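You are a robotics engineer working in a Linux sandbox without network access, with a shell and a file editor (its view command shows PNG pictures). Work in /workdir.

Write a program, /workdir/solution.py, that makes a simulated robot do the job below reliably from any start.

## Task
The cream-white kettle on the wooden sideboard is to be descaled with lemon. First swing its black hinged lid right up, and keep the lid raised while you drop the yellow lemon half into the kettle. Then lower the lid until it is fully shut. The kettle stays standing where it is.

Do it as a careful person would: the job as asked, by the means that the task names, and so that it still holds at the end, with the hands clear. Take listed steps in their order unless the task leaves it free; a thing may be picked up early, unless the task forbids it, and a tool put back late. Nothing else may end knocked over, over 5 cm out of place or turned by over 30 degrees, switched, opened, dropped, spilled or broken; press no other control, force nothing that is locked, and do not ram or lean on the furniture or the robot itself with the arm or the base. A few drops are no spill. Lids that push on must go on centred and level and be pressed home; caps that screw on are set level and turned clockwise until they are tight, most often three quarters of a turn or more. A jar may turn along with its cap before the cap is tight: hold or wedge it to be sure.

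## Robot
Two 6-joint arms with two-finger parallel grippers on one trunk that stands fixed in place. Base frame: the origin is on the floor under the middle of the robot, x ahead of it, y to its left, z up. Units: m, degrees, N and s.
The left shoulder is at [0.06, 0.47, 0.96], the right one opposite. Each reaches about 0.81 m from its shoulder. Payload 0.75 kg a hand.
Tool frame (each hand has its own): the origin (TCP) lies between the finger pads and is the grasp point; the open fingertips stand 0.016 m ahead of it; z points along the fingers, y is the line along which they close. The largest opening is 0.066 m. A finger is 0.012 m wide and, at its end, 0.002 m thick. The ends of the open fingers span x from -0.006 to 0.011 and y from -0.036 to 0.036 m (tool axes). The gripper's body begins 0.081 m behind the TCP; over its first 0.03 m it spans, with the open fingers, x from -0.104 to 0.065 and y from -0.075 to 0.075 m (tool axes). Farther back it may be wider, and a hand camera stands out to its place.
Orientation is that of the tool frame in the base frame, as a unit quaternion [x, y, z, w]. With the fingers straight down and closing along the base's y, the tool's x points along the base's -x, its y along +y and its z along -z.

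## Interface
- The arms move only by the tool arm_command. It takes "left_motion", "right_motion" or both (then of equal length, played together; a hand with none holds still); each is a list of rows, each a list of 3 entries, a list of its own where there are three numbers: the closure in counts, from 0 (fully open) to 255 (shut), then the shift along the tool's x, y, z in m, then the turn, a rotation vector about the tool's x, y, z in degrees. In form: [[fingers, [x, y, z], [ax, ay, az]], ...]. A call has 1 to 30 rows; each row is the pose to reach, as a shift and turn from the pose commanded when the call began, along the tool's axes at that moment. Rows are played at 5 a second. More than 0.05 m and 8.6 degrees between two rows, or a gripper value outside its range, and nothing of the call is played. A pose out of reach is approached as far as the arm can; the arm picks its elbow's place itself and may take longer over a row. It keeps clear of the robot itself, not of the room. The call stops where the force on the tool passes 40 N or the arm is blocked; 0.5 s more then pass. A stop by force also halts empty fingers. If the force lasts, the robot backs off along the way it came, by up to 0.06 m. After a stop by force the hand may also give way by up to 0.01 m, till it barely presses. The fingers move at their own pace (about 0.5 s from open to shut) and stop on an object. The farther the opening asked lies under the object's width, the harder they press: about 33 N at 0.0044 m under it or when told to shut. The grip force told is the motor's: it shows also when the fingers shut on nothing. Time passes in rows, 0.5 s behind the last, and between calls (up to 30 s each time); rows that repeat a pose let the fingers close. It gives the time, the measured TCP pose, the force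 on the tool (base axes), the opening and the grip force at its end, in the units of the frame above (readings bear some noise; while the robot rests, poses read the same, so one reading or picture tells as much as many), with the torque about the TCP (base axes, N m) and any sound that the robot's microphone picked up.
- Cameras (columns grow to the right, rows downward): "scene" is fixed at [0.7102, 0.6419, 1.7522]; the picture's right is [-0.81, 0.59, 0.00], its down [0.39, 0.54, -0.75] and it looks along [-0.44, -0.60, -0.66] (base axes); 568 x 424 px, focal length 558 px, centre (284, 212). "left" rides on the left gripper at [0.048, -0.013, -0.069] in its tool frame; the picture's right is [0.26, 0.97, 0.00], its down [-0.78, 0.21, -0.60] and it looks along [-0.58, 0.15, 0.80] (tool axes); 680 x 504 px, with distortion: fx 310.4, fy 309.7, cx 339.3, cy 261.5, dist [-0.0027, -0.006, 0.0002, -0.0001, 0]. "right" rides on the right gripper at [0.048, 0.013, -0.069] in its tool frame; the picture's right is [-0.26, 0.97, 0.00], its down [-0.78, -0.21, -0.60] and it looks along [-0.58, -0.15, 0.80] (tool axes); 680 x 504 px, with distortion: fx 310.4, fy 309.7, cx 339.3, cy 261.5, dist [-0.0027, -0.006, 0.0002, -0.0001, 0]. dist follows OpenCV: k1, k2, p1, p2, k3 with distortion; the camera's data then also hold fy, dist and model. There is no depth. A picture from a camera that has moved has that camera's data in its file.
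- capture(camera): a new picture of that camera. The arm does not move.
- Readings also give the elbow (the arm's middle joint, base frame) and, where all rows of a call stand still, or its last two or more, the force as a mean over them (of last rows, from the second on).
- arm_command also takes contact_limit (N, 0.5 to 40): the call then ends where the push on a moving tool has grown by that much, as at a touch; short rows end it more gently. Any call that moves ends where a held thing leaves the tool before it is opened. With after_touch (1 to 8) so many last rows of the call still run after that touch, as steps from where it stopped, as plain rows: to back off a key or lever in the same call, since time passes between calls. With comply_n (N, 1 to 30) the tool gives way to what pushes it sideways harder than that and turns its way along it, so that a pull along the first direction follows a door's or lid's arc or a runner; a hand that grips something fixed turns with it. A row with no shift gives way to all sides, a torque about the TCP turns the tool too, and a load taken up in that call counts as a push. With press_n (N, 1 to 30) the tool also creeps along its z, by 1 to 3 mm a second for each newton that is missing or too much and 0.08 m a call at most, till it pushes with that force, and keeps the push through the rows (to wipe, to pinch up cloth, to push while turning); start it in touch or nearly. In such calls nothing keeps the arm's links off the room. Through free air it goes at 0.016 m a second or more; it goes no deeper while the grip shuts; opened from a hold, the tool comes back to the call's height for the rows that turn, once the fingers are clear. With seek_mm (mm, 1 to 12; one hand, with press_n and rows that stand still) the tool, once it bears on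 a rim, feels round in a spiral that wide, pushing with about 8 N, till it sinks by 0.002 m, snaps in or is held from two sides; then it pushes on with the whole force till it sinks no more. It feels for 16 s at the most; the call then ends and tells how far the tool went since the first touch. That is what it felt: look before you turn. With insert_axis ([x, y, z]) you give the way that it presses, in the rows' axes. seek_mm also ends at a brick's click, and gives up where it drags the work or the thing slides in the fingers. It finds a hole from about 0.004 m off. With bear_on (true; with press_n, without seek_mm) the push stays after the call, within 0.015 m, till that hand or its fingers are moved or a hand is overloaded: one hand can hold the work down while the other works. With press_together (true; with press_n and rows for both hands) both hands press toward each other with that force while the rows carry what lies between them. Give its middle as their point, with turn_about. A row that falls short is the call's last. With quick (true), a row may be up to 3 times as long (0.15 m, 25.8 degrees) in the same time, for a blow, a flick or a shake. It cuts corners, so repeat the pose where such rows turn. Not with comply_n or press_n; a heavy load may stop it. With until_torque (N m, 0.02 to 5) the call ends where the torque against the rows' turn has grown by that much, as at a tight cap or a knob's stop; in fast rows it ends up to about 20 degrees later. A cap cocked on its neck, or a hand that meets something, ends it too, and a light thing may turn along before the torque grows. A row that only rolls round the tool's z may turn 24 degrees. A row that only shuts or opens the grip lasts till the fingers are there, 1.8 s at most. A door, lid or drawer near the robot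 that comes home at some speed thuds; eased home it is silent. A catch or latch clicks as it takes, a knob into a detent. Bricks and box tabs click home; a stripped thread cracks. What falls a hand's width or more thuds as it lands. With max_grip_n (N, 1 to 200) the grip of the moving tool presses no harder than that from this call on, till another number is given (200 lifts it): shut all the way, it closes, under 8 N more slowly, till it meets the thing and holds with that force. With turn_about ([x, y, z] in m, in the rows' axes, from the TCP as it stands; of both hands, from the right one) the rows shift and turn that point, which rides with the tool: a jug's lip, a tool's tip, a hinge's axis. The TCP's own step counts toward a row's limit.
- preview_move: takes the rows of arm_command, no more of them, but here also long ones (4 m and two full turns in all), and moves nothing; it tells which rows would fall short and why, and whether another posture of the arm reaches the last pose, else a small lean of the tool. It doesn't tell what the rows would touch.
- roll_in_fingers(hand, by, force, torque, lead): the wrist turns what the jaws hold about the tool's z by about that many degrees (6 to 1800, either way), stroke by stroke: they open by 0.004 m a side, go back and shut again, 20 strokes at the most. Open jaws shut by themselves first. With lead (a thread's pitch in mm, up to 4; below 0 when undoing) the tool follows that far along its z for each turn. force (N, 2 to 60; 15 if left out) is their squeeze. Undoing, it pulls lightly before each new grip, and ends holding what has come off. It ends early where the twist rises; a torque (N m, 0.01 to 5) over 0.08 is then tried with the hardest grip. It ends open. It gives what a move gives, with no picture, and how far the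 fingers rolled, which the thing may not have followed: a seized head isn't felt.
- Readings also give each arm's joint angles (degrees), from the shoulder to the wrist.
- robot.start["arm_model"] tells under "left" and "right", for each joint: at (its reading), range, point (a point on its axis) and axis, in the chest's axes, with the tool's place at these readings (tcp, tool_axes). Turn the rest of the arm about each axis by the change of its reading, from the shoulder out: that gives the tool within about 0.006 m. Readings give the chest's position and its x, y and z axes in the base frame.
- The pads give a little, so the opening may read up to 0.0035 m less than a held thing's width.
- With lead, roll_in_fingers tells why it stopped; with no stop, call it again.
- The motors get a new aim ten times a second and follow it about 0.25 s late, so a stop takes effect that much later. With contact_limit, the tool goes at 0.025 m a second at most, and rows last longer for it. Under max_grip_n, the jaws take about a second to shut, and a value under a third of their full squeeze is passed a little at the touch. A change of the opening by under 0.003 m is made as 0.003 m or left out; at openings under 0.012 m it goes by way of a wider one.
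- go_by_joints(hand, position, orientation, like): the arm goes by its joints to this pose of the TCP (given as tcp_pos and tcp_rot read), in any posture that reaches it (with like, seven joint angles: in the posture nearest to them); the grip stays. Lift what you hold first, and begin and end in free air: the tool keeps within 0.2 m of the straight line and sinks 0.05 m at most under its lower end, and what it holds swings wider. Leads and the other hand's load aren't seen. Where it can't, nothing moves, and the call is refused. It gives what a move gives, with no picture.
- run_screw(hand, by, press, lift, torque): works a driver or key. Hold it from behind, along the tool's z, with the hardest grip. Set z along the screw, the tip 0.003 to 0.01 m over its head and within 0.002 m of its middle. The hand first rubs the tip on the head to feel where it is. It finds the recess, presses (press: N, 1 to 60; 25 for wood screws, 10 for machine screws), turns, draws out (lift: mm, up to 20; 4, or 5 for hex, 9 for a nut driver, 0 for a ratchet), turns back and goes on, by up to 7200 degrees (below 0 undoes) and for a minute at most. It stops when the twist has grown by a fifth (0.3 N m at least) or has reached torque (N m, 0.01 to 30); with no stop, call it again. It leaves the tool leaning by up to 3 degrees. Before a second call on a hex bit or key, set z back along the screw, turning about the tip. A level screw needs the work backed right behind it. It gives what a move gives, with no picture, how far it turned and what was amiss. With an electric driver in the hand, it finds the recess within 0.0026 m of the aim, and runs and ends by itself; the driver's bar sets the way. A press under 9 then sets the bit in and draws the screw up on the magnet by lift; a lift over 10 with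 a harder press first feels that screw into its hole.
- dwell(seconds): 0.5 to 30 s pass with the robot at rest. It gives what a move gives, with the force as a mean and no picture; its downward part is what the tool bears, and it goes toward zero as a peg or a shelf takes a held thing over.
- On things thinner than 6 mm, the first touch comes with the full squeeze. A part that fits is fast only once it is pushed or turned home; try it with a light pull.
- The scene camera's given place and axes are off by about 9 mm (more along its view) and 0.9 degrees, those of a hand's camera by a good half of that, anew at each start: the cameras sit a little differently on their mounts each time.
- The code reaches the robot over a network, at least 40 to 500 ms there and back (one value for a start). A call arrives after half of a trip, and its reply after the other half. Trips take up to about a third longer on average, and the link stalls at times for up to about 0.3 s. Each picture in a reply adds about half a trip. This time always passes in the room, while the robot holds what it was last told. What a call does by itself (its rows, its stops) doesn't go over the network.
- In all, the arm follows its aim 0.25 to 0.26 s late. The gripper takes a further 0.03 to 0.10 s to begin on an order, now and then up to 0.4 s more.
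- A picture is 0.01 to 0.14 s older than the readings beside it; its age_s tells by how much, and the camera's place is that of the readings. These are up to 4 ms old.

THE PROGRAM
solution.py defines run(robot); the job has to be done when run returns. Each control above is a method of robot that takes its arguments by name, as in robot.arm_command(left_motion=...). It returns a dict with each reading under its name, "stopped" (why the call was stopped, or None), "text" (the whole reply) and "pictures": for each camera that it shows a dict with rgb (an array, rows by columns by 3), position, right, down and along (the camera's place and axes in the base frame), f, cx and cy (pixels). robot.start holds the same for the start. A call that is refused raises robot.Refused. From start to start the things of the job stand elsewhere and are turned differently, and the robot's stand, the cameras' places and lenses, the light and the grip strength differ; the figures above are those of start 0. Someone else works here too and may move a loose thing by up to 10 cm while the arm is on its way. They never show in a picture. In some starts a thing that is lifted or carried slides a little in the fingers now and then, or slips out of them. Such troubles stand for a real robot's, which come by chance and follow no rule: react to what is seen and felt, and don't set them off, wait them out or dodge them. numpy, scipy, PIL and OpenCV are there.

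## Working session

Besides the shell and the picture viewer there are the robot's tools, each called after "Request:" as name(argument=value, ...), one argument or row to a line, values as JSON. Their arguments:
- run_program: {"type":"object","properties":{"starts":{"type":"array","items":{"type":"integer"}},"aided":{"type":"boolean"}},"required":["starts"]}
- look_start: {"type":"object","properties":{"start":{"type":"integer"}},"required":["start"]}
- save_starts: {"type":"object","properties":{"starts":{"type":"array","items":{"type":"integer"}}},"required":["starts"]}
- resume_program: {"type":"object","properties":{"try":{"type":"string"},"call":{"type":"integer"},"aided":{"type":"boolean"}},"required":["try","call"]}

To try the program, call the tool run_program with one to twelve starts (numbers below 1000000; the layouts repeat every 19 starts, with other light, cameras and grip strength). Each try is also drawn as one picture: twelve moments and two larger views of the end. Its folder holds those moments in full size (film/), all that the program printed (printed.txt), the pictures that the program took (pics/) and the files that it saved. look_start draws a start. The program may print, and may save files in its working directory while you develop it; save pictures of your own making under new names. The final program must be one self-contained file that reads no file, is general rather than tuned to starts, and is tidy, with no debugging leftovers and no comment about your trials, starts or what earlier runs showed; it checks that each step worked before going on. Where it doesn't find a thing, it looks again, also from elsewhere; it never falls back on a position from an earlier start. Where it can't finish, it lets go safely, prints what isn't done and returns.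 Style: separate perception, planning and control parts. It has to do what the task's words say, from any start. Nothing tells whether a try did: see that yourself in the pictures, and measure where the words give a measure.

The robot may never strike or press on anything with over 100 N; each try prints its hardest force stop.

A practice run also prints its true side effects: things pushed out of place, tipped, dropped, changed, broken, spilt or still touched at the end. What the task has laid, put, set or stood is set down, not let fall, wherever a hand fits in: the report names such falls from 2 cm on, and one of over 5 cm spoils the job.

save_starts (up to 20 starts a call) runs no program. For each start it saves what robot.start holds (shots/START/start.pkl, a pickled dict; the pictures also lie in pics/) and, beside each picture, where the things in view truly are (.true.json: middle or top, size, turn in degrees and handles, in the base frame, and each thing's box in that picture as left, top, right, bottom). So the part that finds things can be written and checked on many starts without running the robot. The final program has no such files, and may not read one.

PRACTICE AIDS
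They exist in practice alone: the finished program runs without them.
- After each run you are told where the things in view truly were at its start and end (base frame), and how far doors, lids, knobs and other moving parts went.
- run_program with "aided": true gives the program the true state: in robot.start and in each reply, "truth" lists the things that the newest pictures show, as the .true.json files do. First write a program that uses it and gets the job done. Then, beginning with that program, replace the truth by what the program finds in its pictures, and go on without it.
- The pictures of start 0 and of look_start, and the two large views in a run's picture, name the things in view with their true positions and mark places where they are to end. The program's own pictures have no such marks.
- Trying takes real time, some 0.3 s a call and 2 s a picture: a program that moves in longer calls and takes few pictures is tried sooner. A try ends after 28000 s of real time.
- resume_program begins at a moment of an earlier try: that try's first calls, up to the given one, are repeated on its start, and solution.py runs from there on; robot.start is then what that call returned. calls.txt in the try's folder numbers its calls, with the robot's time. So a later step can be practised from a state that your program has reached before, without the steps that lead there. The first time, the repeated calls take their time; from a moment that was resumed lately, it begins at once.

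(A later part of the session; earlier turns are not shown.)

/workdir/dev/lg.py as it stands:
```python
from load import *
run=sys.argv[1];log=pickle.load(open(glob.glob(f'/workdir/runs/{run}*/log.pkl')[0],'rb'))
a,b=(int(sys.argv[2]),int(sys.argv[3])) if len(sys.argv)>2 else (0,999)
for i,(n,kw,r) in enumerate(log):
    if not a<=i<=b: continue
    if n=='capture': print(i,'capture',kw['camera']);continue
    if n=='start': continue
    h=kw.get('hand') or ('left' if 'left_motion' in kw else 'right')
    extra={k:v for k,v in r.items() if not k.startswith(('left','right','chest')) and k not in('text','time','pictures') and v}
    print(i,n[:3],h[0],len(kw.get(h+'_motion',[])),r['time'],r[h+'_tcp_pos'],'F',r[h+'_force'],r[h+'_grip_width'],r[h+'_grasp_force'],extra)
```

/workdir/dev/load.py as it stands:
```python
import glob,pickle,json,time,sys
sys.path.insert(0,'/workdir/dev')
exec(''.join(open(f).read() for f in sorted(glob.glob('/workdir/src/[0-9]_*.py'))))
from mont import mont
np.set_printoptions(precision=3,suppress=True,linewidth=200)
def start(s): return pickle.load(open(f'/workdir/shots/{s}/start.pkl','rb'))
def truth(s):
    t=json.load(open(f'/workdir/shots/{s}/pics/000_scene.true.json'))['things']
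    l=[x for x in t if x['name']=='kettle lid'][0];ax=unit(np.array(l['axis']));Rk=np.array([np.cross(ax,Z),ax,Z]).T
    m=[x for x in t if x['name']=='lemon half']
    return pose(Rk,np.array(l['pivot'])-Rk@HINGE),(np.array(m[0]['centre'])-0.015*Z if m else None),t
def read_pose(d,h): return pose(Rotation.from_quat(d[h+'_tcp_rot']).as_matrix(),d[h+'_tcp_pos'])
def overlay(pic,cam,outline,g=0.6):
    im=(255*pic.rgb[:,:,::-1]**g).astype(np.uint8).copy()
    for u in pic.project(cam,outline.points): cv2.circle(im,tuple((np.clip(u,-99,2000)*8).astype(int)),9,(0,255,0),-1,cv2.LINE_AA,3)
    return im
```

```bash
cd /workdir; head -42 runs/012_start1/printed.txt | cut -c1-150; python3 dev/lg.py 012_start1/../012_start1 14 32; python3 dev/lg.py 012_start17 12 24;
```

```text
kettle [0.421, -0.054] 0.063 0.851
lemons [0.354, 0.127, 0.898, 0.957]
sight right 0.84 115 [-33.9, 17.9, -6.2] 5.3
grip 58.0 6.0 True [0.2, 0.7, 0.4, 1.4, 0.2, 0.0] 0.25
sight right 0.83 85 [3.1, -0.4, 3.0] 1.8
sight right 0.84 85 [-0.29, 0.374, -0.262] 0.42
ease [-1.1, -0.1, 0.2] 0.483
knob 0.023 [-0.7, -0.4, -1.0]
strain 4 -15.0 0.022 []
catch 7.9
lid 4.4 4.3 0.022 [1.0, -3.7, 0.5] [0.9, -0.1, -0.2] 7
sight right 0.77 55 [13.3, 2.1, 6.1] 3.0
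ease [1.4, -0.3, 0.7] 0.445
ease [-2.8, -0.4, 0.3] 3.2
ease [-0.9, 0.7, 1.6] 0.148
ease [1.0, -0.6, -1.7] 0.093
knob 0.023 [0.4, 0.0, -1.1]
lid 22.7 16.4 0.022 [0.6, -0.7, 3.1] [1.0, -4.3, 4.7] 20
lid 42.4 35.2 0.021 [-1.3, 6.6, 6.6] [-0.1, -5.6, 5.7] 23
lid 62.2 59.0 0.019 [-3.1, 11.3, 10.0] [-0.9, -3.4, 3.1] 32
Setback: the right arm was stopped: stopped in row 10 (right hand): the force on the tool passed its limit at 40 N (the readings are from after the st
lemons [0.354, 0.128, 0.897, 0.957]
Setback: the right arm was stopped: stopped in row 3 (right hand): the force on the tool passed its limit at 40 N (the readings are from after the sto
lemons [0.355, 0.131, 0.893, 0.94]
Setback: the right arm was stopped: stopped in row 3 (right hand): the force on the tool passed its limit at 40 N (the readings are from after the sto
lid 12.0 19.6 0.066 [2.3, -10.2, -6.6] [-0.1, 5.8, -7.0] 17
kettle [0.44, -0.071] 2.6 0.69
lemons [0.354, 0.127, 0.899, 0.957]
sight right 0.3 27 [-21.7, 11.9, 5.8] 1.3
Setback: the right camera does not show the kettle as expected.
kettle [0.469, -0.06] 3.3 0.865
lemons [0.358, 0.148, 0.871, 0.66]
sight right 0.79 136 [6.5, 8.7, -22.3] 5.4
grip 66.0 6.0 False [0.302, 0.815, 0.54, 0.0, 0.0, 0.25] 0.25
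sight right 0.78 84 [-5.1, 0.8, -1.4] 3.1
sight right 0.74 72 [-0.5, 1.3, -1.6] 0.821
ease [0.026, 0.578, 0.451] 0.154
knob 0.023 [0.489, 0.206, -0.24]
strain 7 -26.9 0.023 []
catch 6.2
lid 4.4 2.1 0.023 [1.9, -6.4, 2.5] [1.3, -1.2, 3.2] 15
sight right 0.16 13 [-1.1, -2.1, -5.3] 5.3
14 capture right
15 arm r 5 31.5 [0.4371, -0.0811, 1.1216] F [1.0, 3.8, 6.5] 0.066 0.0 {}
16 arm r 4 33.4 [0.4378, -0.0815, 1.1206] F [0.7, 2.9, 6.1] 0.0228 30.1 {}
17 arm r 3 34.7 [0.4389, -0.0819, 1.123] F [-2.2, -3.0, -6.2] 0.0228 30.0 {}
18 arm r 3 36.0 [0.4419, -0.0827, 1.1244] F [-4.6, -8.6, -8.7] 0.0226 30.0 {}
19 arm r 3 37.3 [0.4414, -0.0808, 1.1264] F [-9.2, -9.8, -12.1] 0.0224 29.7 {}
20 arm r 3 38.6 [0.4453, -0.0827, 1.1316] F [-5.0, -6.0, -8.9] 0.0224 30.0 {}
21 arm r 1 39.5 [0.4453, -0.0825, 1.1316] F [0.1, -0.8, -2.6] 0.0224 30.2 {}
22 arm r 4 41.0 [0.4384, -0.0793, 1.1298] F [0.3, 2.4, 6.9] 0.0224 30.3 {}
23 arm r 4 42.7 [0.4396, -0.08, 1.1273] F [0.7, -0.4, 1.7] 0.066 0.0 {}
24 arm r 4 44.2 [0.439, -0.0797, 1.1341] F [12.3, 7.9, -1.1] 0.066 0.1 {}
25 capture right
26 arm r 5 46.5 [0.4285, -0.0833, 1.1206] F [13.0, 10.4, 0.5] 0.066 0.0 {}
27 arm r 4 48.0 [0.4255, -0.0836, 1.1319] F [2.8, -0.7, -7.0] 0.066 0.0 {}
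28 arm r 4 49.5 [0.4239, -0.0833, 1.1209] F [-1.0, 2.5, 4.6] 0.066 0.1 {}
29 arm r 4 51.0 [0.425, -0.0837, 1.1327] F [1.7, -1.6, -8.1] 0.066 0.1 {}
30 arm r 4 52.5 [0.4261, -0.082, 1.1217] F [0.3, 3.5, 5.7] 0.066 0.0 {}
31 arm r 4 54.0 [0.4254, -0.0831, 1.1318] F [0.2, -2.1, -8.9] 0.066 0.1 {}
32 arm r 4 55.5 [0.4274, -0.0834, 1.119] F [3.3, 1.9, 5.0] 0.066 0.0 {}
12 arm r 7 24.9 [0.49, 0.0523, 1.1419] F [-11.5, -26.3, -6.5] 0.0659 0.0 {}
13 capture right
14 arm r 5 27.5 [0.4897, 0.0526, 1.1244] F [-8.7, -23.6, -4.7] 0.0659 0.0 {}
15 arm r 4 29.6 [0.4897, 0.0525, 1.1239] F [-11.7, -27.2, -1.0] 0.0195 32.6 {}
16 arm r 3 30.8 [0.4884, 0.0524, 1.1244] F [15.8, 33.0, 5.3] 0.0194 32.9 {}
17 arm r 3 32.0 [0.4881, 0.0525, 1.1239] F [13.6, 33.0, 4.9] 0.0194 32.8 {}
18 arm r 3 33.2 [0.4881, 0.052, 1.1241] F [3.2, 5.8, -4.4] 0.0194 32.8 {}
19 arm r 3 34.4 [0.4886, 0.0501, 1.1246] F [4.5, 11.9, -1.7] 0.0194 32.5 {}
20 arm r 3 35.9 [0.4883, 0.0519, 1.124] F [-1.1, -1.1, 0.7] 0.0194 32.8 {'stopped': 'stopped in row 3 (right hand): the force on the tool passed its limit at 40 N (the readings are from after the stop); the commanded pose is now the measured one', 'stops so far': '1, the hardest at 40 N', 'stopped in row 3 (right hand)': 'the force on the tool passed its limit at 40 N (the readings are from after the stop); the commanded pose is now the measured one'}
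21 arm l 7 37.9 [0.2183, 0.3946, 1.2489] F [4.7, 1.9, 1.3] 0.0659 0.2 {'stops so far': '1, the hardest at 40 N'}
22 arm r 4 39.7 [0.4879, 0.0524, 1.1231] F [-3.7, -6.1, -1.5] 0.0659 0.0 {'stops so far': '1, the hardest at 40 N'}
23 arm r 5 41.3 [0.4831, 0.0463, 1.1769] F [12.1, 27.6, 5.7] 0.0659 0.0 {'stops so far': '1, the hardest at 40 N'}
24 arm r 8 43.5 [0.4107, 0.008, 1.218] F [8.0, 19.2, 5.2] 0.0659 0.1 {'stops so far': '1, the hardest at 40 N'}
```

View /workdir/runs/012_start1/film.png

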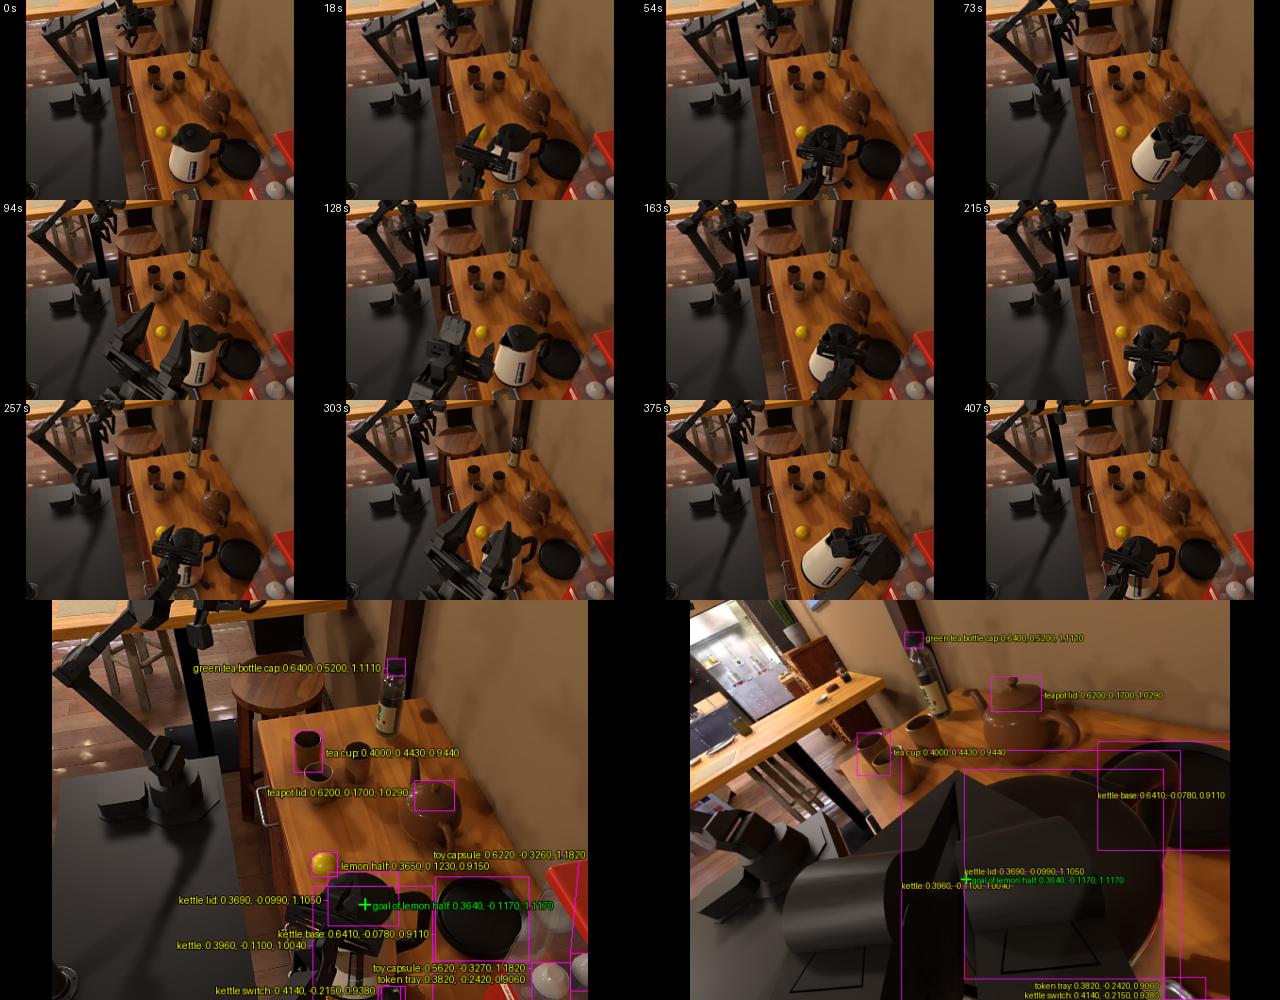

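```bash
cd /workdir; ls; wc -l src/*.py; cat src/0_*.py src/1_geometry.py
```

```text
__pycache__
build.sh
dev
pics
runs
shots
solution.py
src
start0
  170 src/1_geometry.py
  425 src/2_perception.py
  179 src/3_planning.py
  208 src/4_control.py
  409 src/5_task.py
 1391 total
"""Descale the kettle: one hand holds the lid up by its knob, the other drops the lemon half in.

Poses are 4 x 4 matrices, lengths metres, angles degrees. The kettle's frame stands on the
sideboard under the middle of the body, with x toward the hinge and the handle, and z up.
"""
from collections import namedtuple
from itertools import islice, product

import cv2
import numpy as np
from scipy.optimize import least_squares
from scipy.spatial.distance import cdist
from scipy.spatial.transform import Rotation

# ----------------------------------------------------------------------------------------------
# Geometry: the things, the hand and the arm
# ----------------------------------------------------------------------------------------------

X, Y, Z = np.eye(3)

TOP_HEIGHT = 0.9
RIM_RADIUS, RIM_HEIGHT = 0.0564, 0.1945
LID_RADIUS, LID_HEIGHT, LID_FRONT = 0.0561, 0.199, -0.0398
HINGE = np.array([0.0625, 0.0, 0.199])
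KNOB = np.array([-0.0111, 0.0, 0.2217])
KNOB_RADIUS = 0.0117
LID_AJAR, LID_OPEN = 2.9, 82.0  # Ajar, the lid rests on its catch.
LEMON_RADIUS = 0.029

OPENING = 0.066
TIP_AHEAD = 0.016
UPPER_ARM, FOREARM, HAND_LENGTH, UPPER_ARM_BEND = 0.30585, 0.3, 0.1997, 11.227
SHOULDER = {"left": np.array([0.06, 0.47, 0.96]), "right": np.array([0.06, -0.47, 0.96])}
SENSE = {"left": -1.0, "right": 1.0}
JOINT_LOW = np.array([-175.0, -104.0, 2.0, -175.0, -105.0, -175.0])
JOINT_HIGH = np.array([175.0, 70.0, 178.0, 175.0, 126.0, 175.0])


def unit(v):
    return v / np.maximum(np.linalg.norm(v, axis=-1, keepdims=True), 1e-12)


def dot(a, b):
    return (a * b).sum(-1)


def ring(degrees):
    """Level unit vectors at these bearings."""
    a = np.radians(degrees)
    return np.stack([np.cos(a), np.sin(a), 0 * a], -1)


def bearing(v):
    return np.degrees(np.arctan2(v[1], v[0]))


def wrap(degrees):
    return (degrees + 180) % 360 - 180


def turn(vector):
    """The rotation matrix of a rotation vector."""
    return cv2.Rodrigues(np.radians(np.asarray(vector, float)))[0]


def turn_of(matrix):
    return Rotation.from_matrix(matrix[:3, :3]).as_rotvec(degrees=True)


def pose(axes=np.eye(3), place=(0, 0, 0)):
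    result = np.eye(4)
    result[:3, :3], result[:3, 3] = axes, place
    return result


def inverse(a):
    return pose(a[:3, :3].T, -a[:3, :3].T @ a[:3, 3])


def carry(a, points):
    return points @ a[:3, :3].T + a[:3, 3]


def shifted(a, shift):
    return pose(a[:3, :3], a[:3, 3] + shift)


def turned_about(point, vector):
    axes = turn(vector)
    return pose(axes, point - axes @ point)


def between(a, b, share):
    axes = a[:3, :3] @ turn(share * turn_of(inverse(a) @ b))
    return pose(axes, a[:3, 3] + share * (b[:3, 3] - a[:3, 3]))


def gap(a, b):
    """The distance and the angle between two poses."""
    return np.linalg.norm(a[:3, 3] - b[:3, 3]), np.linalg.norm(turn_of(inverse(a) @ b))


def pointing(heading, dip, roll=0.0):
    """Tool axes for fingers that point along a heading and dip; with no roll the camera is on top."""
    return turn(heading * Z) @ turn((90 + dip) * Y) @ turn((180 + roll) * Z)


def lid_swing(angle):
    return turned_about(HINGE, angle * Y)


def body_radius(height):
    return np.minimum(0.0813 - 0.108 * height, 0.078)


def rim_curve(degrees):
    """Points of the rim, and how far each belongs to the spout."""
    spout = np.exp(-np.abs(wrap(degrees - 180) / 14.7) ** 1.5)[:, None]
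    return ring(degrees) * (RIM_RADIUS + 0.0188 * spout) + (RIM_HEIGHT + 0.0036 * spout) * Z, spout[:, 0]


def handle_curve():
    far, top, bottom, bend = 0.1243, 0.1784, 0.0396, 0.0322
    arc = np.radians(np.linspace(10, 80, 5))
    x = np.r_[np.linspace(0.072, far - bend, 4), far - bend + bend * np.sin(arc), np.full(10, far),
              far - bend + bend * np.cos(arc), far - bend, 0.086]
    z = np.r_[np.full(4, top), top - bend + bend * np.cos(arc), np.linspace(top - bend, bottom + bend, 10),
              bottom + bend - bend * np.sin(arc), bottom, bottom]
    return np.stack([x, 0 * x, z], 1)


def tool_pose(side, joints):
    waist, shoulder, elbow, forearm_roll, wrist, roll = joints
    sense = SENSE[side]
    base = turn(sense * waist * Z)
    upper = base @ turn((shoulder + UPPER_ARM_BEND) * Y)
    lower = base @ turn((shoulder + elbow) * Y)
    hand = lower @ turn(sense * forearm_roll * Z) @ turn(wrist * Y) @ turn(sense * roll * Z)
    return pose(hand, SHOULDER[side] + UPPER_ARM * upper[:, 2] + FOREARM * lower[:, 2] + HAND_LENGTH * hand[:, 2])


def wrist_place(tool):
    return tool[:3, 3] - HAND_LENGTH * tool[:3, 2]


def stretch(side, tool):
    return np.linalg.norm(wrist_place(tool) - SHOULDER[side])


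def joints_for(side, tool, flipped=False):
    """The joint angles for a tool pose, elbow up, with the wrist bent one way or the other.

    A pose out of reach gives the nearly stretched arm that points at it.
    """
    to_wrist = wrist_place(tool) - SHOULDER[side]
    span = np.clip(np.linalg.norm(to_wrist), 0.05, UPPER_ARM + FOREARM - 0.002)
    bend = np.degrees(np.arccos((span ** 2 - UPPER_ARM ** 2 - FOREARM ** 2) / (2 * UPPER_ARM * FOREARM)))
    lift = np.degrees(np.arccos((span ** 2 + UPPER_ARM ** 2 - FOREARM ** 2) / (2 * UPPER_ARM * span)))
    lean = np.degrees(np.arctan2(np.hypot(*to_wrist[:2]), to_wrist[2])) - lift
    waist = bearing(to_wrist)
    hand = (turn(waist * Z) @ turn((lean + bend) * Y)).T @ tool[:3, :3]
    way = -1.0 if flipped else 1.0
    forearm_roll = bearing(way * hand[:2, 2])
    wrist = way * np.degrees(np.arccos(np.clip(hand[2, 2], -1, 1)))
    roll = bearing(way * hand[2, :2] * [-1, 1])
    sense = SENSE[side]
    return np.array([sense * waist, lean - UPPER_ARM_BEND, bend + UPPER_ARM_BEND,
                     sense * forearm_roll, wrist, sense * roll])

cat: 'src/0_*.py': No such file or directory
```

```bash
cd /workdir; cat src/5_task.py
```

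```text
# ----------------------------------------------------------------------------------------------
# The job
# ----------------------------------------------------------------------------------------------

# Poses on the way to the knob, each as (share of the turn, back, up).
FAR_FROM_KNOB, NEAR_KNOB, OVER_KNOB = (0.5, 0.09, 0.09), (0.25, 0.005, 0.045), (0.06, 0.0, 0.017)
KNOB_WIDTHS, LEMON_WIDTHS = (0.016, 0.028), (0.02, 0.062)
LEMON_SQUEEZE = 14
MOST_SETBACKS = 10


def note(*a):
    print(*[np.round(x, 3 if np.abs(x).max() < 1 else 1).tolist() if isinstance(x, (np.ndarray, float)) else x for x in a])


class Job:
    def __init__(self, robot):
        self.link = Link(robot)
        self.arms = {side: Arm(self.link, side) for side in SHOULDER}
        self.lid_arm, self.lemon_arm = self.arms["right"], self.arms["left"]
        self.kettle = self.knob_grip = self.lemon = self.lemon_grip = self.shut_gap = None
        self.kettle_searches = 0
        self.lid_at = 0.0
        self.kettle_located = self.lid_in_hand = self.lid_up = self.over_mouth = self.lemon_in = False
        self.lid_shut = True

    # Finding things

    def views(self, arms):
        """The scene camera's picture, then those of these hands from several places."""
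        picture = Picture(self.link.capture("scene"))
        yield picture, picture.pose
        for waist, arm in product((50.0, 25.0, 70.0), arms):
            arm.bend_wrist(False, 50.0)
            arm.follow([lookout(waist)], BRISK)
            yield arm.look()

    def free_arms(self):
        return [arm for arm in (self.lemon_arm, self.lid_arm) if arm.closure == OPEN]

    def locate_kettle(self):
        """Find the kettle. Every third search passes over the scene camera, in case it misleads."""
        self.kettle_searches += 1
        for picture, camera in islice(self.views(self.free_arms()), int(self.kettle_searches % 3 == 0), None):
            kettle, support = find_kettle(picture, camera)
            note("kettle", kettle[:2, 3], bearing(kettle[:, 0]), support)
            if support > 0.6:
                break
        else:
            raise Setback("the kettle was not found")
        if self.kettle is None or np.max(np.divide(gap(kettle, self.kettle), (0.015, 8.0))) > 1:
            self.kettle = kettle
            for arm in self.arms.values():
                arm.model = ArmModel(arm.side)
        self.kettle_located = True

    def lemons_seen(self, picture, camera):
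        """Pinch points of what looks like the lemon on the sideboard, the likeliest first."""
        eye, body = camera[:3, 3], placed(self.kettle, kettle_balls())
        fits = [fit_lemon(picture, camera, place) for place in lemon_places(picture, camera)[:4]
                if clearance(balls(np.linspace(eye, place, 100), 0.0), body) > -0.005]
        note("lemons", *[np.r_[point, 0.99 * support] for point, support in fits])
        return [point for point, support in sorted(fits, key=lambda fit: -fit[1]) if support > 0.45]

    def locate_lemon(self):
        """Find the lemon. One that left the hand over the mouth and does not lie outside is in the kettle."""
        for picture, camera in islice(self.views(self.free_arms()), 2 if self.over_mouth else None):
            for point in self.lemons_seen(picture, camera):
                self.lemon = on_level(camera[:3, 3], point - camera[:3, 3], TOP_HEIGHT)
                if self.over_mouth:
                    self.over_mouth = False
                    raise Setback("the lemon fell beside the kettle")
                return
        if not self.over_mouth:
            raise Setback("the lemon was not found")
        self.lemon_in = True

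    def sight_kettle(self, arm, shape, doubt, least=0.45):
        """Correct the arm's model by a look at the kettle. Gives the picture and its camera in the kettle's frame."""
        picture, camera = arm.look()
        fit = fit_kettle(picture, inverse(self.kettle) @ camera, shape, doubt)
        seen = self.kettle @ fit.camera @ inverse(arm.mount)
        note("sight", arm.side, round(fit.support, 2), fit.count, (seen - arm.tool)[:3, 3] * 1000, gap(seen, arm.tool)[1])
        if fit.support < least or fit.count < 25:
            raise Setback(f"the {arm.side} camera does not show the kettle as expected")
        arm.model.add_sighting(arm.joints, seen, carry(self.kettle, KNOB))
        return picture, fit.camera

    def sight_lemon(self):
        """Correct the lemon's place by a look from above. Gives how far off it was."""
        for point in self.lemons_seen(*self.lemon_arm.look()):
            off, self.lemon = np.linalg.norm(point - self.lemon), point
            return off
        raise Setback("the lemon is not where it was seen")

    # The lid

    def holds_knob(self):
        return self.lid_arm.holds(*KNOB_WIDTHS)

    def check_knob(self):
        if not self.holds_knob():
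            raise Setback("the knob is not in the fingers")

    def toward_knob(self, stage):
        return knob_approach(self.lid_arm.side, self.kettle, self.knob_grip, *stage)

    def on_arc(self, angle):
        return self.kettle @ lid_swing(angle) @ self.knob_grip

    def held_lid_angle(self):
        lever = carry(inverse(self.kettle) @ self.lid_arm.tool @ inverse(self.knob_grip), KNOB) - HINGE
        rest = KNOB - HINGE
        return np.degrees(np.arctan2(lever[2], -lever[0]) - np.arctan2(rest[2], -rest[0]))

    def plan_knob_grip(self, wrist_ways):
        self.knob_grip, flipped = plan_knob_grip(self.lid_arm.model, self.kettle, wrist_ways)
        if self.knob_grip is None:
            raise Setback("the lid is out of reach")
        return flipped

    def take_knob(self):
        arm = self.lid_arm
        flipped = self.plan_knob_grip((False, True))
        arm.bend_wrist(flipped, 50.0)
        arm.swing(self.toward_knob(FAR_FROM_KNOB))
        arm.learn_play()
        view = self.sight_kettle(arm, shut_outline, 0.04, least=0.55)
        if self.lid_shut:
            self.shut_gap = lid_gap(*view)
        self.plan_knob_grip((flipped,))
        note("grip", bearing(self.knob_grip[:, 2]), np.degrees(np.arcsin(-self.knob_grip[2, 2])), flipped, arm.play, self.shut_gap)
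        arm.way_out = [self.toward_knob(FAR_FROM_KNOB), self.toward_knob(NEAR_KNOB)]
        arm.line(self.toward_knob(NEAR_KNOB))
        self.sight_kettle(arm, shut_outline, 0.01)
        self.close_on_knob(shut_outline, 0.0)

    def close_on_knob(self, shape, angle):
        arm = self.lid_arm
        arm.line(self.toward_knob(OVER_KNOB), GENTLE)
        self.sight_kettle(arm, shape, 0.01)
        arm.way_out = [self.toward_knob(FAR_FROM_KNOB), self.toward_knob(NEAR_KNOB)]
        if arm.ease_to(self.on_arc(angle), self.toward_knob(OVER_KNOB), 0.0013) > 0.004:
            raise Setback("the fingers do not get down to the knob")
        self.lid_at = angle
        arm.grip(SHUT)
        note("knob", arm.width, (arm.tool - self.on_arc(angle))[:3, 3] * 1000)
        self.check_knob()

    def follow_arc(self, goal):
        arm = self.lid_arm
        angles = np.linspace(self.lid_at, goal, int(abs(goal - self.lid_at) / 2.4) + 2)[1:]
        try:
            arm.follow([arm.model.joints(self.on_arc(angle), arm.flipped) for angle in angles], GENTLE, free=False)
        except Setback:
            self.lid_at = self.held_lid_angle()
            raise
        self.lid_at = goal
        off = inverse(self.on_arc(self.held_lid_angle())) @ arm.tool
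        note("lid", goal, round(self.held_lid_angle(), 1), arm.width, (off[:3, 3] * 1000).round(1), turn_of(off).round(1), round(np.linalg.norm(self.link.readings[f"{arm.side}_force"])))

    def swing_lid(self, goal):
        for angle in np.linspace(self.lid_at, goal, int(abs(goal - self.lid_at) / 21) + 2)[1:]:
            self.follow_arc(angle)
            self.check_knob()
            if abs(self.held_lid_angle() - angle) > 12:
                self.lid_in_hand = False
                raise Setback("the lid does not follow the hand")

    def work_catch(self, lead, done):
        """Pull or press the lid past its catch, keeping the hand on the arc."""
        try:
            self.lid_arm.strain_toward(lambda: self.on_arc(self.held_lid_angle() + lead),
                                       lambda: done() or not self.holds_knob(), 28.0)
        finally:
            self.lid_at = self.held_lid_angle()
            note("catch", self.lid_at)

    def free_catch(self):
        """Pull the lid off its catch and rest it there. The pull twists the knob in the pads, so it is gripped anew."""
        self.take_knob()
        self.lid_shut = False
        self.work_catch(4.0, lambda: self.held_lid_angle() > LID_AJAR + 3.5)
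        self.check_knob()
        if self.lid_at < LID_AJAR + 1:
            raise Setback("the lid does not come off its catch")
        self.follow_arc(LID_AJAR + 1.5)
        self.lid_arm.grip(OPEN)
        self.close_on_knob(ajar_outline, LID_AJAR)
        self.lid_in_hand = True

    def raise_lid(self):
        self.swing_lid(LID_OPEN)
        for _ in range(3):
            missing = LID_OPEN - self.held_lid_angle()
            if missing < 1.0 or self.lid_at > LID_OPEN + 5:
                break
            self.swing_lid(self.lid_at + min(missing + 0.5, 4))
        if self.held_lid_angle() < LID_OPEN - 8:
            self.lid_in_hand = False
            raise Setback("the lid does not go right up")
        self.lid_up = True

    def leave_knob(self):
        """Open the fingers and rise. A raised lid is first brought down with them."""
        arm = self.lid_arm
        self.lid_in_hand = self.lid_up = False
        if not self.holds_knob() and arm.closure == SHUT:
            arm.grip(OPEN)
        if self.lid_at > 12:
            self.follow_arc(LID_AJAR + 2 if self.holds_knob() else 12.0)
        if arm.closure == SHUT:
            arm.grip(OPEN)
        self.lid_at = 0.0
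        arm.back_out()

    def shut_lid(self):
        """Lower the lid and press it till its catch clicks."""
        self.lid_up = False
        self.link.sounds.clear()
        if self.lid_in_hand:
            self.check_knob()
            self.swing_lid(LID_AJAR)
        else:
            self.take_knob()
        self.work_catch(-4.0, lambda: self.link.heard("click"))
        self.leave_knob()
        ajar = lid_gap(*self.sight_kettle(self.lid_arm, shut_outline, 0.01)) - self.shut_gap
        note("ajar", ajar, self.link.sounds)
        if ajar > (5.0 if self.link.heard("click") else 1.0):
            raise Setback("the lid is not fully shut")
        self.lid_shut = True

    # The lemon

    def holds_lemon(self):
        return self.lemon_arm.holds(*LEMON_WIDTHS)

    def check_lemon(self):
        if not self.holds_lemon():
            raise Setback("the lemon is not in the fingers")

    def obstacles(self):
        """What the hand that brings the lemon keeps away from."""
        other = placed(self.lid_arm.tool, hand_balls(self.lid_arm.width)) + [0, 0, 0, 0.02]
        return np.vstack([placed(self.kettle, np.vstack([kettle_balls(), lid_balls(self.lid_at)])), other])

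    def travel(self, tool, pace=BRISK):
        arm = self.lemon_arm
        arm.follow(plan_route(arm.model, arm.joints, arm.model.joints(tool, False), self.obstacles()), pace)

    def plan_lemon_grip(self):
        self.lemon_grip = plan_lemon_grip(self.lemon_arm.model, self.lemon, self.kettle, self.obstacles())

    def plan_drop(self):
        return plan_drop(self.lemon_arm.model, self.kettle, self.obstacles(), self.lemon_grip)

    def sight_mouth(self):
        """Look into the open kettle with the hand that is to bring the lemon."""
        arm = self.lemon_arm
        if not self.holds_lemon():
            self.plan_lemon_grip()
        for back, up in ((0.1, 0.07), (0.14, 0.1), (0.05, 0.11)):
            self.travel(stood_off(self.plan_drop(), back, up))
            try:
                self.sight_kettle(arm, body_outline, 0.04, least=0.5)
            except Setback:
                continue
            arm.learn_play()
            return
        self.lid_in_hand = False
        raise Setback("the kettle's mouth is not where it was expected")

    def take_lemon(self):
        arm = self.lemon_arm
        for _ in range(3):
            self.plan_lemon_grip()
            self.travel(shifted(self.lemon_grip, LEMON_HOVER * Z))
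            if self.sight_lemon() < 0.035:
                break
        self.plan_lemon_grip()
        axes = self.lemon_grip[:3, :3]
        arm.way_out = [shifted(self.lemon_grip, LEMON_HOVER * Z)]
        for height in (0.07, 0.035):
            above = shifted(pinching(self.lemon, axes), height * Z)
            arm.line(above)
            if self.sight_lemon() > 0.015:
                raise Setback("the lemon has moved")
        self.lemon_grip = pinching(self.lemon, axes)
        if arm.ease_to(self.lemon_grip, above, 0.0035) > 0.01:
            raise Setback("the fingers do not get down to the sideboard")
        arm.grip(SHUT, max_grip_n=LEMON_SQUEEZE)
        note("lemon width", arm.width)
        self.check_lemon()
        arm.line(shifted(self.lemon_grip, 0.02 * Z), GENTLE)
        self.check_lemon()
        arm.back_out()
        self.check_lemon()

    def drop_lemon(self):
        arm = self.lemon_arm
        drop = self.plan_drop()
        self.travel(drop_approach(drop), STEADY)
        self.check_lemon()
        self.check_knob()
        arm.way_out = [stood_off(drop, 0.1, 0.05)]
        try:
            if arm.ease_to(drop, drop_approach(drop), 0.006) > 0.012:
                raise Setback("the hand does not get to the mouth")
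            self.check_lemon()
            self.check_knob()
            note("lemon width", arm.width)
            arm.grip(OPEN)
        finally:
            from_axis = carry(inverse(self.kettle) @ arm.tool, LEMON_IN_HAND)[:2]
            self.over_mouth = not self.holds_lemon() and np.linalg.norm(from_axis) < RIM_RADIUS
        note("dropped", self.link.sounds)
        self.withdraw_lemon_arm()

    def withdraw_lemon_arm(self):
        arm = self.lemon_arm
        if not self.holds_lemon():
            self.lemon = None
            if arm.closure == SHUT:
                arm.grip(OPEN)
        arm.back_out()
        arm.follow([arm.parked()], STEADY if self.holds_lemon() else BRISK)

    def put_lemon_back(self):
        arm = self.lemon_arm
        if self.holds_lemon():
            arm.way_out = [shifted(self.lemon_grip, LEMON_HOVER * Z)]
            self.travel(arm.way_out[0], STEADY)
            arm.line(shifted(self.lemon_grip, 0.02 * Z))
            arm.line(shifted(self.lemon_grip, 0.002 * Z), GENTLE)
            arm.grip(OPEN)
            self.withdraw_lemon_arm()

    # The order of things

    def share_out_work(self):
        """The hand on the lemon's side of the kettle brings the lemon, the other one works the lid."""
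        sides = ("right", "left") if self.lemon[1] > self.kettle[1, 3] - 0.05 else ("left", "right")
        self.lid_arm, self.lemon_arm = (self.arms[side] for side in sides)

    def open_lid(self):
        if self.knob_grip is None:
            self.share_out_work()
        if not self.lid_in_hand:
            self.free_catch()
        self.raise_lid()

    def withdraw_lid_arm(self):
        self.leave_knob()
        self.lid_arm.follow([self.lid_arm.parked()], BRISK)

    def recover(self):
        """Draw back whichever hand is not holding the lid as it should; what is not held is sought anew."""
        self.withdraw_lemon_arm()
        if not (self.holds_knob() and self.lid_in_hand):
            self.withdraw_lid_arm()
            self.kettle_located = False

    def next_step(self):
        if not self.kettle_located:
            return self.locate_kettle
        if self.lemon_in:
            return None if self.lid_shut else self.shut_lid
        if self.lemon is None:
            return self.locate_lemon
        if not self.lid_up:
            return self.open_lid
        if not self.lemon_arm.model.sightings:
            return self.sight_mouth
        return self.drop_lemon if self.holds_lemon() else self.take_lemon

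    def work(self):
        setbacks, step = 0, self.next_step()
        while step and setbacks < MOST_SETBACKS:
            try:
                step()
                step = self.next_step()
            except Setback as setback:
                print(f"Setback: {setback}.")
                setbacks, step = setbacks + 1, self.recover

    def finish(self):
        """Leave everything at rest with the hands clear, and tell what is not done."""
        steps = [self.withdraw_lid_arm]
        if not (self.lemon_in and self.lid_shut):
            lid_steps = [self.shut_lid] if self.lid_in_hand else []
            steps = [self.withdraw_lemon_arm, self.put_lemon_back] + lid_steps + steps
        for step in steps:
            try:
                step()
            except Setback as setback:
                print(f"Setback: {setback}.")
        if not self.lemon_in:
            print("Not done: the lemon is not in the kettle.")
        if not self.lid_shut:
            print("Not done: the lid is not fully shut.")


def run(robot):
    job = Job(robot)
    try:
        job.work()
    finally:
        job.finish()
```

```bash
cd /workdir; cat src/4_control.py
```

```text
# ----------------------------------------------------------------------------------------------
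# Control: joint paths with the joints' sag and friction made up for
# ----------------------------------------------------------------------------------------------

# The most that the tool moves (m) and turns (degrees) in one row.
ROW_LIMIT, BRISK, STEADY, GENTLE = (0.046, 8.0), (0.03, 6.0), (0.015, 4.0), (0.005, 2.5)
OPEN, SHUT = 0, 255
MOVING_JOINTS = [0, 1, 3, 4, 5, 6]


class Setback(Exception):
    """A step did not work."""


class Link:
    """The way to the robot. It keeps the newest readings and all sounds."""

    def __init__(self, robot):
        self.robot, self.readings, self.sounds = robot, dict(robot.start), []

    def call(self, name, **arguments):
        try:
            reply = getattr(self.robot, name)(**arguments)
        except self.robot.Refused as refusal:
            raise Setback(f"{name} was refused: {refusal}") from refusal
        self.readings.update(reply)
        if reply.get("heard"):
            self.sounds.append(str(reply["heard"]))
        return reply

    def capture(self, camera):
        return self.call("capture", camera=camera)["pictures"][camera]

    def heard(self, sound):
        return any(sound in text for text in self.sounds)


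class Arm:
    """One arm and its camera. A joint comes to rest at: command + sag - play * the way it last moved."""

    def __init__(self, link, side):
        self.link, self.side, self.model = link, side, ArmModel(side)
        self.closure = OPEN
        self.aim = self.command = self.joints
        self.sag, self.way = np.zeros(6), np.zeros(6)
        self.play = np.array([0.3, 0.9, 0.5, 0.4, 0.3, 0.2])
        self.way_out = []
        self.finger_views = [link.readings["pictures"][side]]
        self.mount = self.given_mount = inverse(self.tool) @ Picture(self.finger_views[0]).pose

    @property
    def joints(self):
        return np.array(self.link.readings[f"{self.side}_joint angles"], float)[MOVING_JOINTS]

    @property
    def width(self):
        return self.link.readings[f"{self.side}_grip_width"]

    @property
    def borne(self):
        """The upward force on the tool."""
        return self.link.readings[f"{self.side}_force"][2]

    def holds(self, narrowest, widest):
        return self.closure == SHUT and narrowest < self.width < widest

    @property
    def tool(self):
        return self.model.tool(self.joints)

    @property
    def flipped(self):
        return self.joints[4] < 0

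    def look(self):
        """A picture of the hand's camera, and the camera's pose in the room."""
        data = self.link.capture(self.side)
        if self.closure == OPEN and len(self.finger_views) < 4:
            self.finger_views.append(data)
            self.mount = find_mount(self.finger_views, self.given_mount)
        picture = Picture(data)
        picture.hide_fingers(self.mount, self.width)
        if self.closure == SHUT:
            picture.free *= 1 - cv2.dilate(yellow_mask(picture), np.ones((15, 15)))
        return picture, self.tool @ self.mount

    def spaced(self, first, waypoints, pace):
        """The joint waypoints with as many more between them as the pace needs."""
        path = []
        for last in waypoints:
            count = 1
            while True:
                steps = np.linspace(first, last, count + 1)
                tools = [tool_pose(self.side, joints) for joints in steps]
                excess = max(np.max(np.divide(gap(a, b), pace)) for a, b in zip(tools, tools[1:]))
                if excess <= 1:
                    break
                count = max(count + 1, int(count * excess))
            path += list(steps[1:])
            first = last
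        return path

    def send(self, commands, **options):
        commands = self.spaced(self.command, commands, ROW_LIMIT)
        for first in range(0, len(commands), 20):
            batch = commands[first:first + 20]
            origin = inverse(tool_pose(self.side, self.command))
            steps = [origin @ tool_pose(self.side, joints) for joints in batch]
            rows = [[self.closure, step[:3, 3].tolist(), turn_of(step).tolist()] for step in steps]
            reply = self.link.call("arm_command", **{f"{self.side}_motion": rows}, **options)
            if reply["stopped"]:
                self.aim = self.command = self.joints
                raise Setback(f"the {self.side} arm was stopped: {reply['stopped']}")
            self.command = batch[-1]

    def follow(self, waypoints, pace, free=True):
        """Pass the joint waypoints. A move through free air also corrects the sag and the play."""
        first = expected = self.joints if free else self.aim
        last_way, command, commands = self.way, self.command, []
        for joints in self.spaced(first, np.clip(waypoints, JOINT_LOW + 2, JOINT_HIGH - 2), pace):
            moves = np.abs(joints - expected) > 0.08
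            self.way = np.where(moves, np.sign(joints - expected), self.way)
            expected = np.where(moves, joints, expected)
            command = np.where(moves, joints - self.sag + self.way * self.play, command)
            commands.append(command)
        self.aim = expected
        self.send(commands + [command])
        if free:
            surprise = np.where(expected != first, self.joints - expected, 0)
            turned_back = (self.way * last_way < 0) & (np.abs(expected - first).max() < 6)
            self.sag = self.sag + np.where(turned_back, surprise / 2, surprise)
            self.play = np.clip(self.play - turned_back * self.way * surprise / 2, 0, 2)

    def swing(self, *tools, pace=BRISK):
        """Go through these poses by the joints' shortest ways."""
        self.follow([self.model.joints(tool, self.flipped) for tool in tools], pace)

    def line(self, tool, pace=STEADY, free=True):
        count = int(np.max(np.divide(gap(self.tool, tool), BRISK))) + 1
        tools = [between(self.tool, tool, (k + 1) / count) for k in range(count)]
        self.follow([self.model.joints(step, self.flipped) for step in tools], pace, free)

    def ease_to(self, tool, via, within):
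        """Come to a pose from `via`, and again till it is met: the friction acts alike each time. Gives the miss."""
        for attempt in range(4):
            if attempt:
                self.line(via, GENTLE, free=False)
            self.line(tool, GENTLE)
            miss, twist = gap(self.tool, tool)
            note("ease", (self.tool - tool)[:3, 3] * 1000, twist)
            if miss < within and twist < 1000 * within:
                break
        return miss

    def learn_play(self):
        """Rock every joint a little, upward and back."""
        rest = self.joints
        for share in (0.5, 1.0, 0.5, 0.0):
            self.follow([rest + share * np.array([2.0, -3.0, -3.0, 4.0, 4.0, 4.0])], STEADY)

    def strain_toward(self, goal, done, most):
        """Step toward the pose goal() till done(), with a force that may grow up to `most`; then ease off.

        Each step takes the joints' shortfall for sag, so the force grows only while the tool is held back.
        """
        sag, play, borne = self.sag, self.play, self.borne
        try:
            for k in range(20):
                if done() or abs(self.borne - borne) > most:
                    break
                self.line(goal(), GENTLE)
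                self.play = play
        finally:
            self.sag, self.play = sag, play
        note("strain", k, self.borne - borne, self.width, self.link.sounds)
        self.aim = self.joints
        self.send(self.spaced(self.command, [self.joints - sag + self.way * play], STEADY))

    def back_out(self):
        """Leave a tight place by the poses that were noted on the way in."""
        while self.way_out:
            self.line(self.way_out[-1])
            self.way_out.pop()

    def parked(self):
        """Joint angles that hold the hand high and drawn in, with the wrist left as it is."""
        return np.r_[lookout(25.0)[:3], self.joints[3:]]

    def bend_wrist(self, flipped, waist):
        """Draw the arm in high over the room's things, and bend the wrist the wanted way."""
        if flipped == self.flipped:
            return
        upright, over = np.array([waist, -30, 85, 0, 60, 0.0]), np.array([waist, -30, 85, -120, -50, -60.0])
        self.follow([upright if flipped else over], BRISK)
        joints = over if flipped else upright
        tool = tool_pose(self.side, joints)
        self.link.call("go_by_joints", hand=self.side, position=tool[:3, 3].tolist(),
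                       orientation=Rotation.from_matrix(tool[:3, :3]).as_quat().tolist(),
                       like=np.insert(joints, 2, 0.0).tolist())
        self.aim, self.command = self.joints, joints
        if flipped != self.flipped:
            raise Setback(f"the {self.side} wrist did not turn over")

    def grip(self, closure, **options):
        self.closure = closure
        self.send([self.command] * 4, **options)
```

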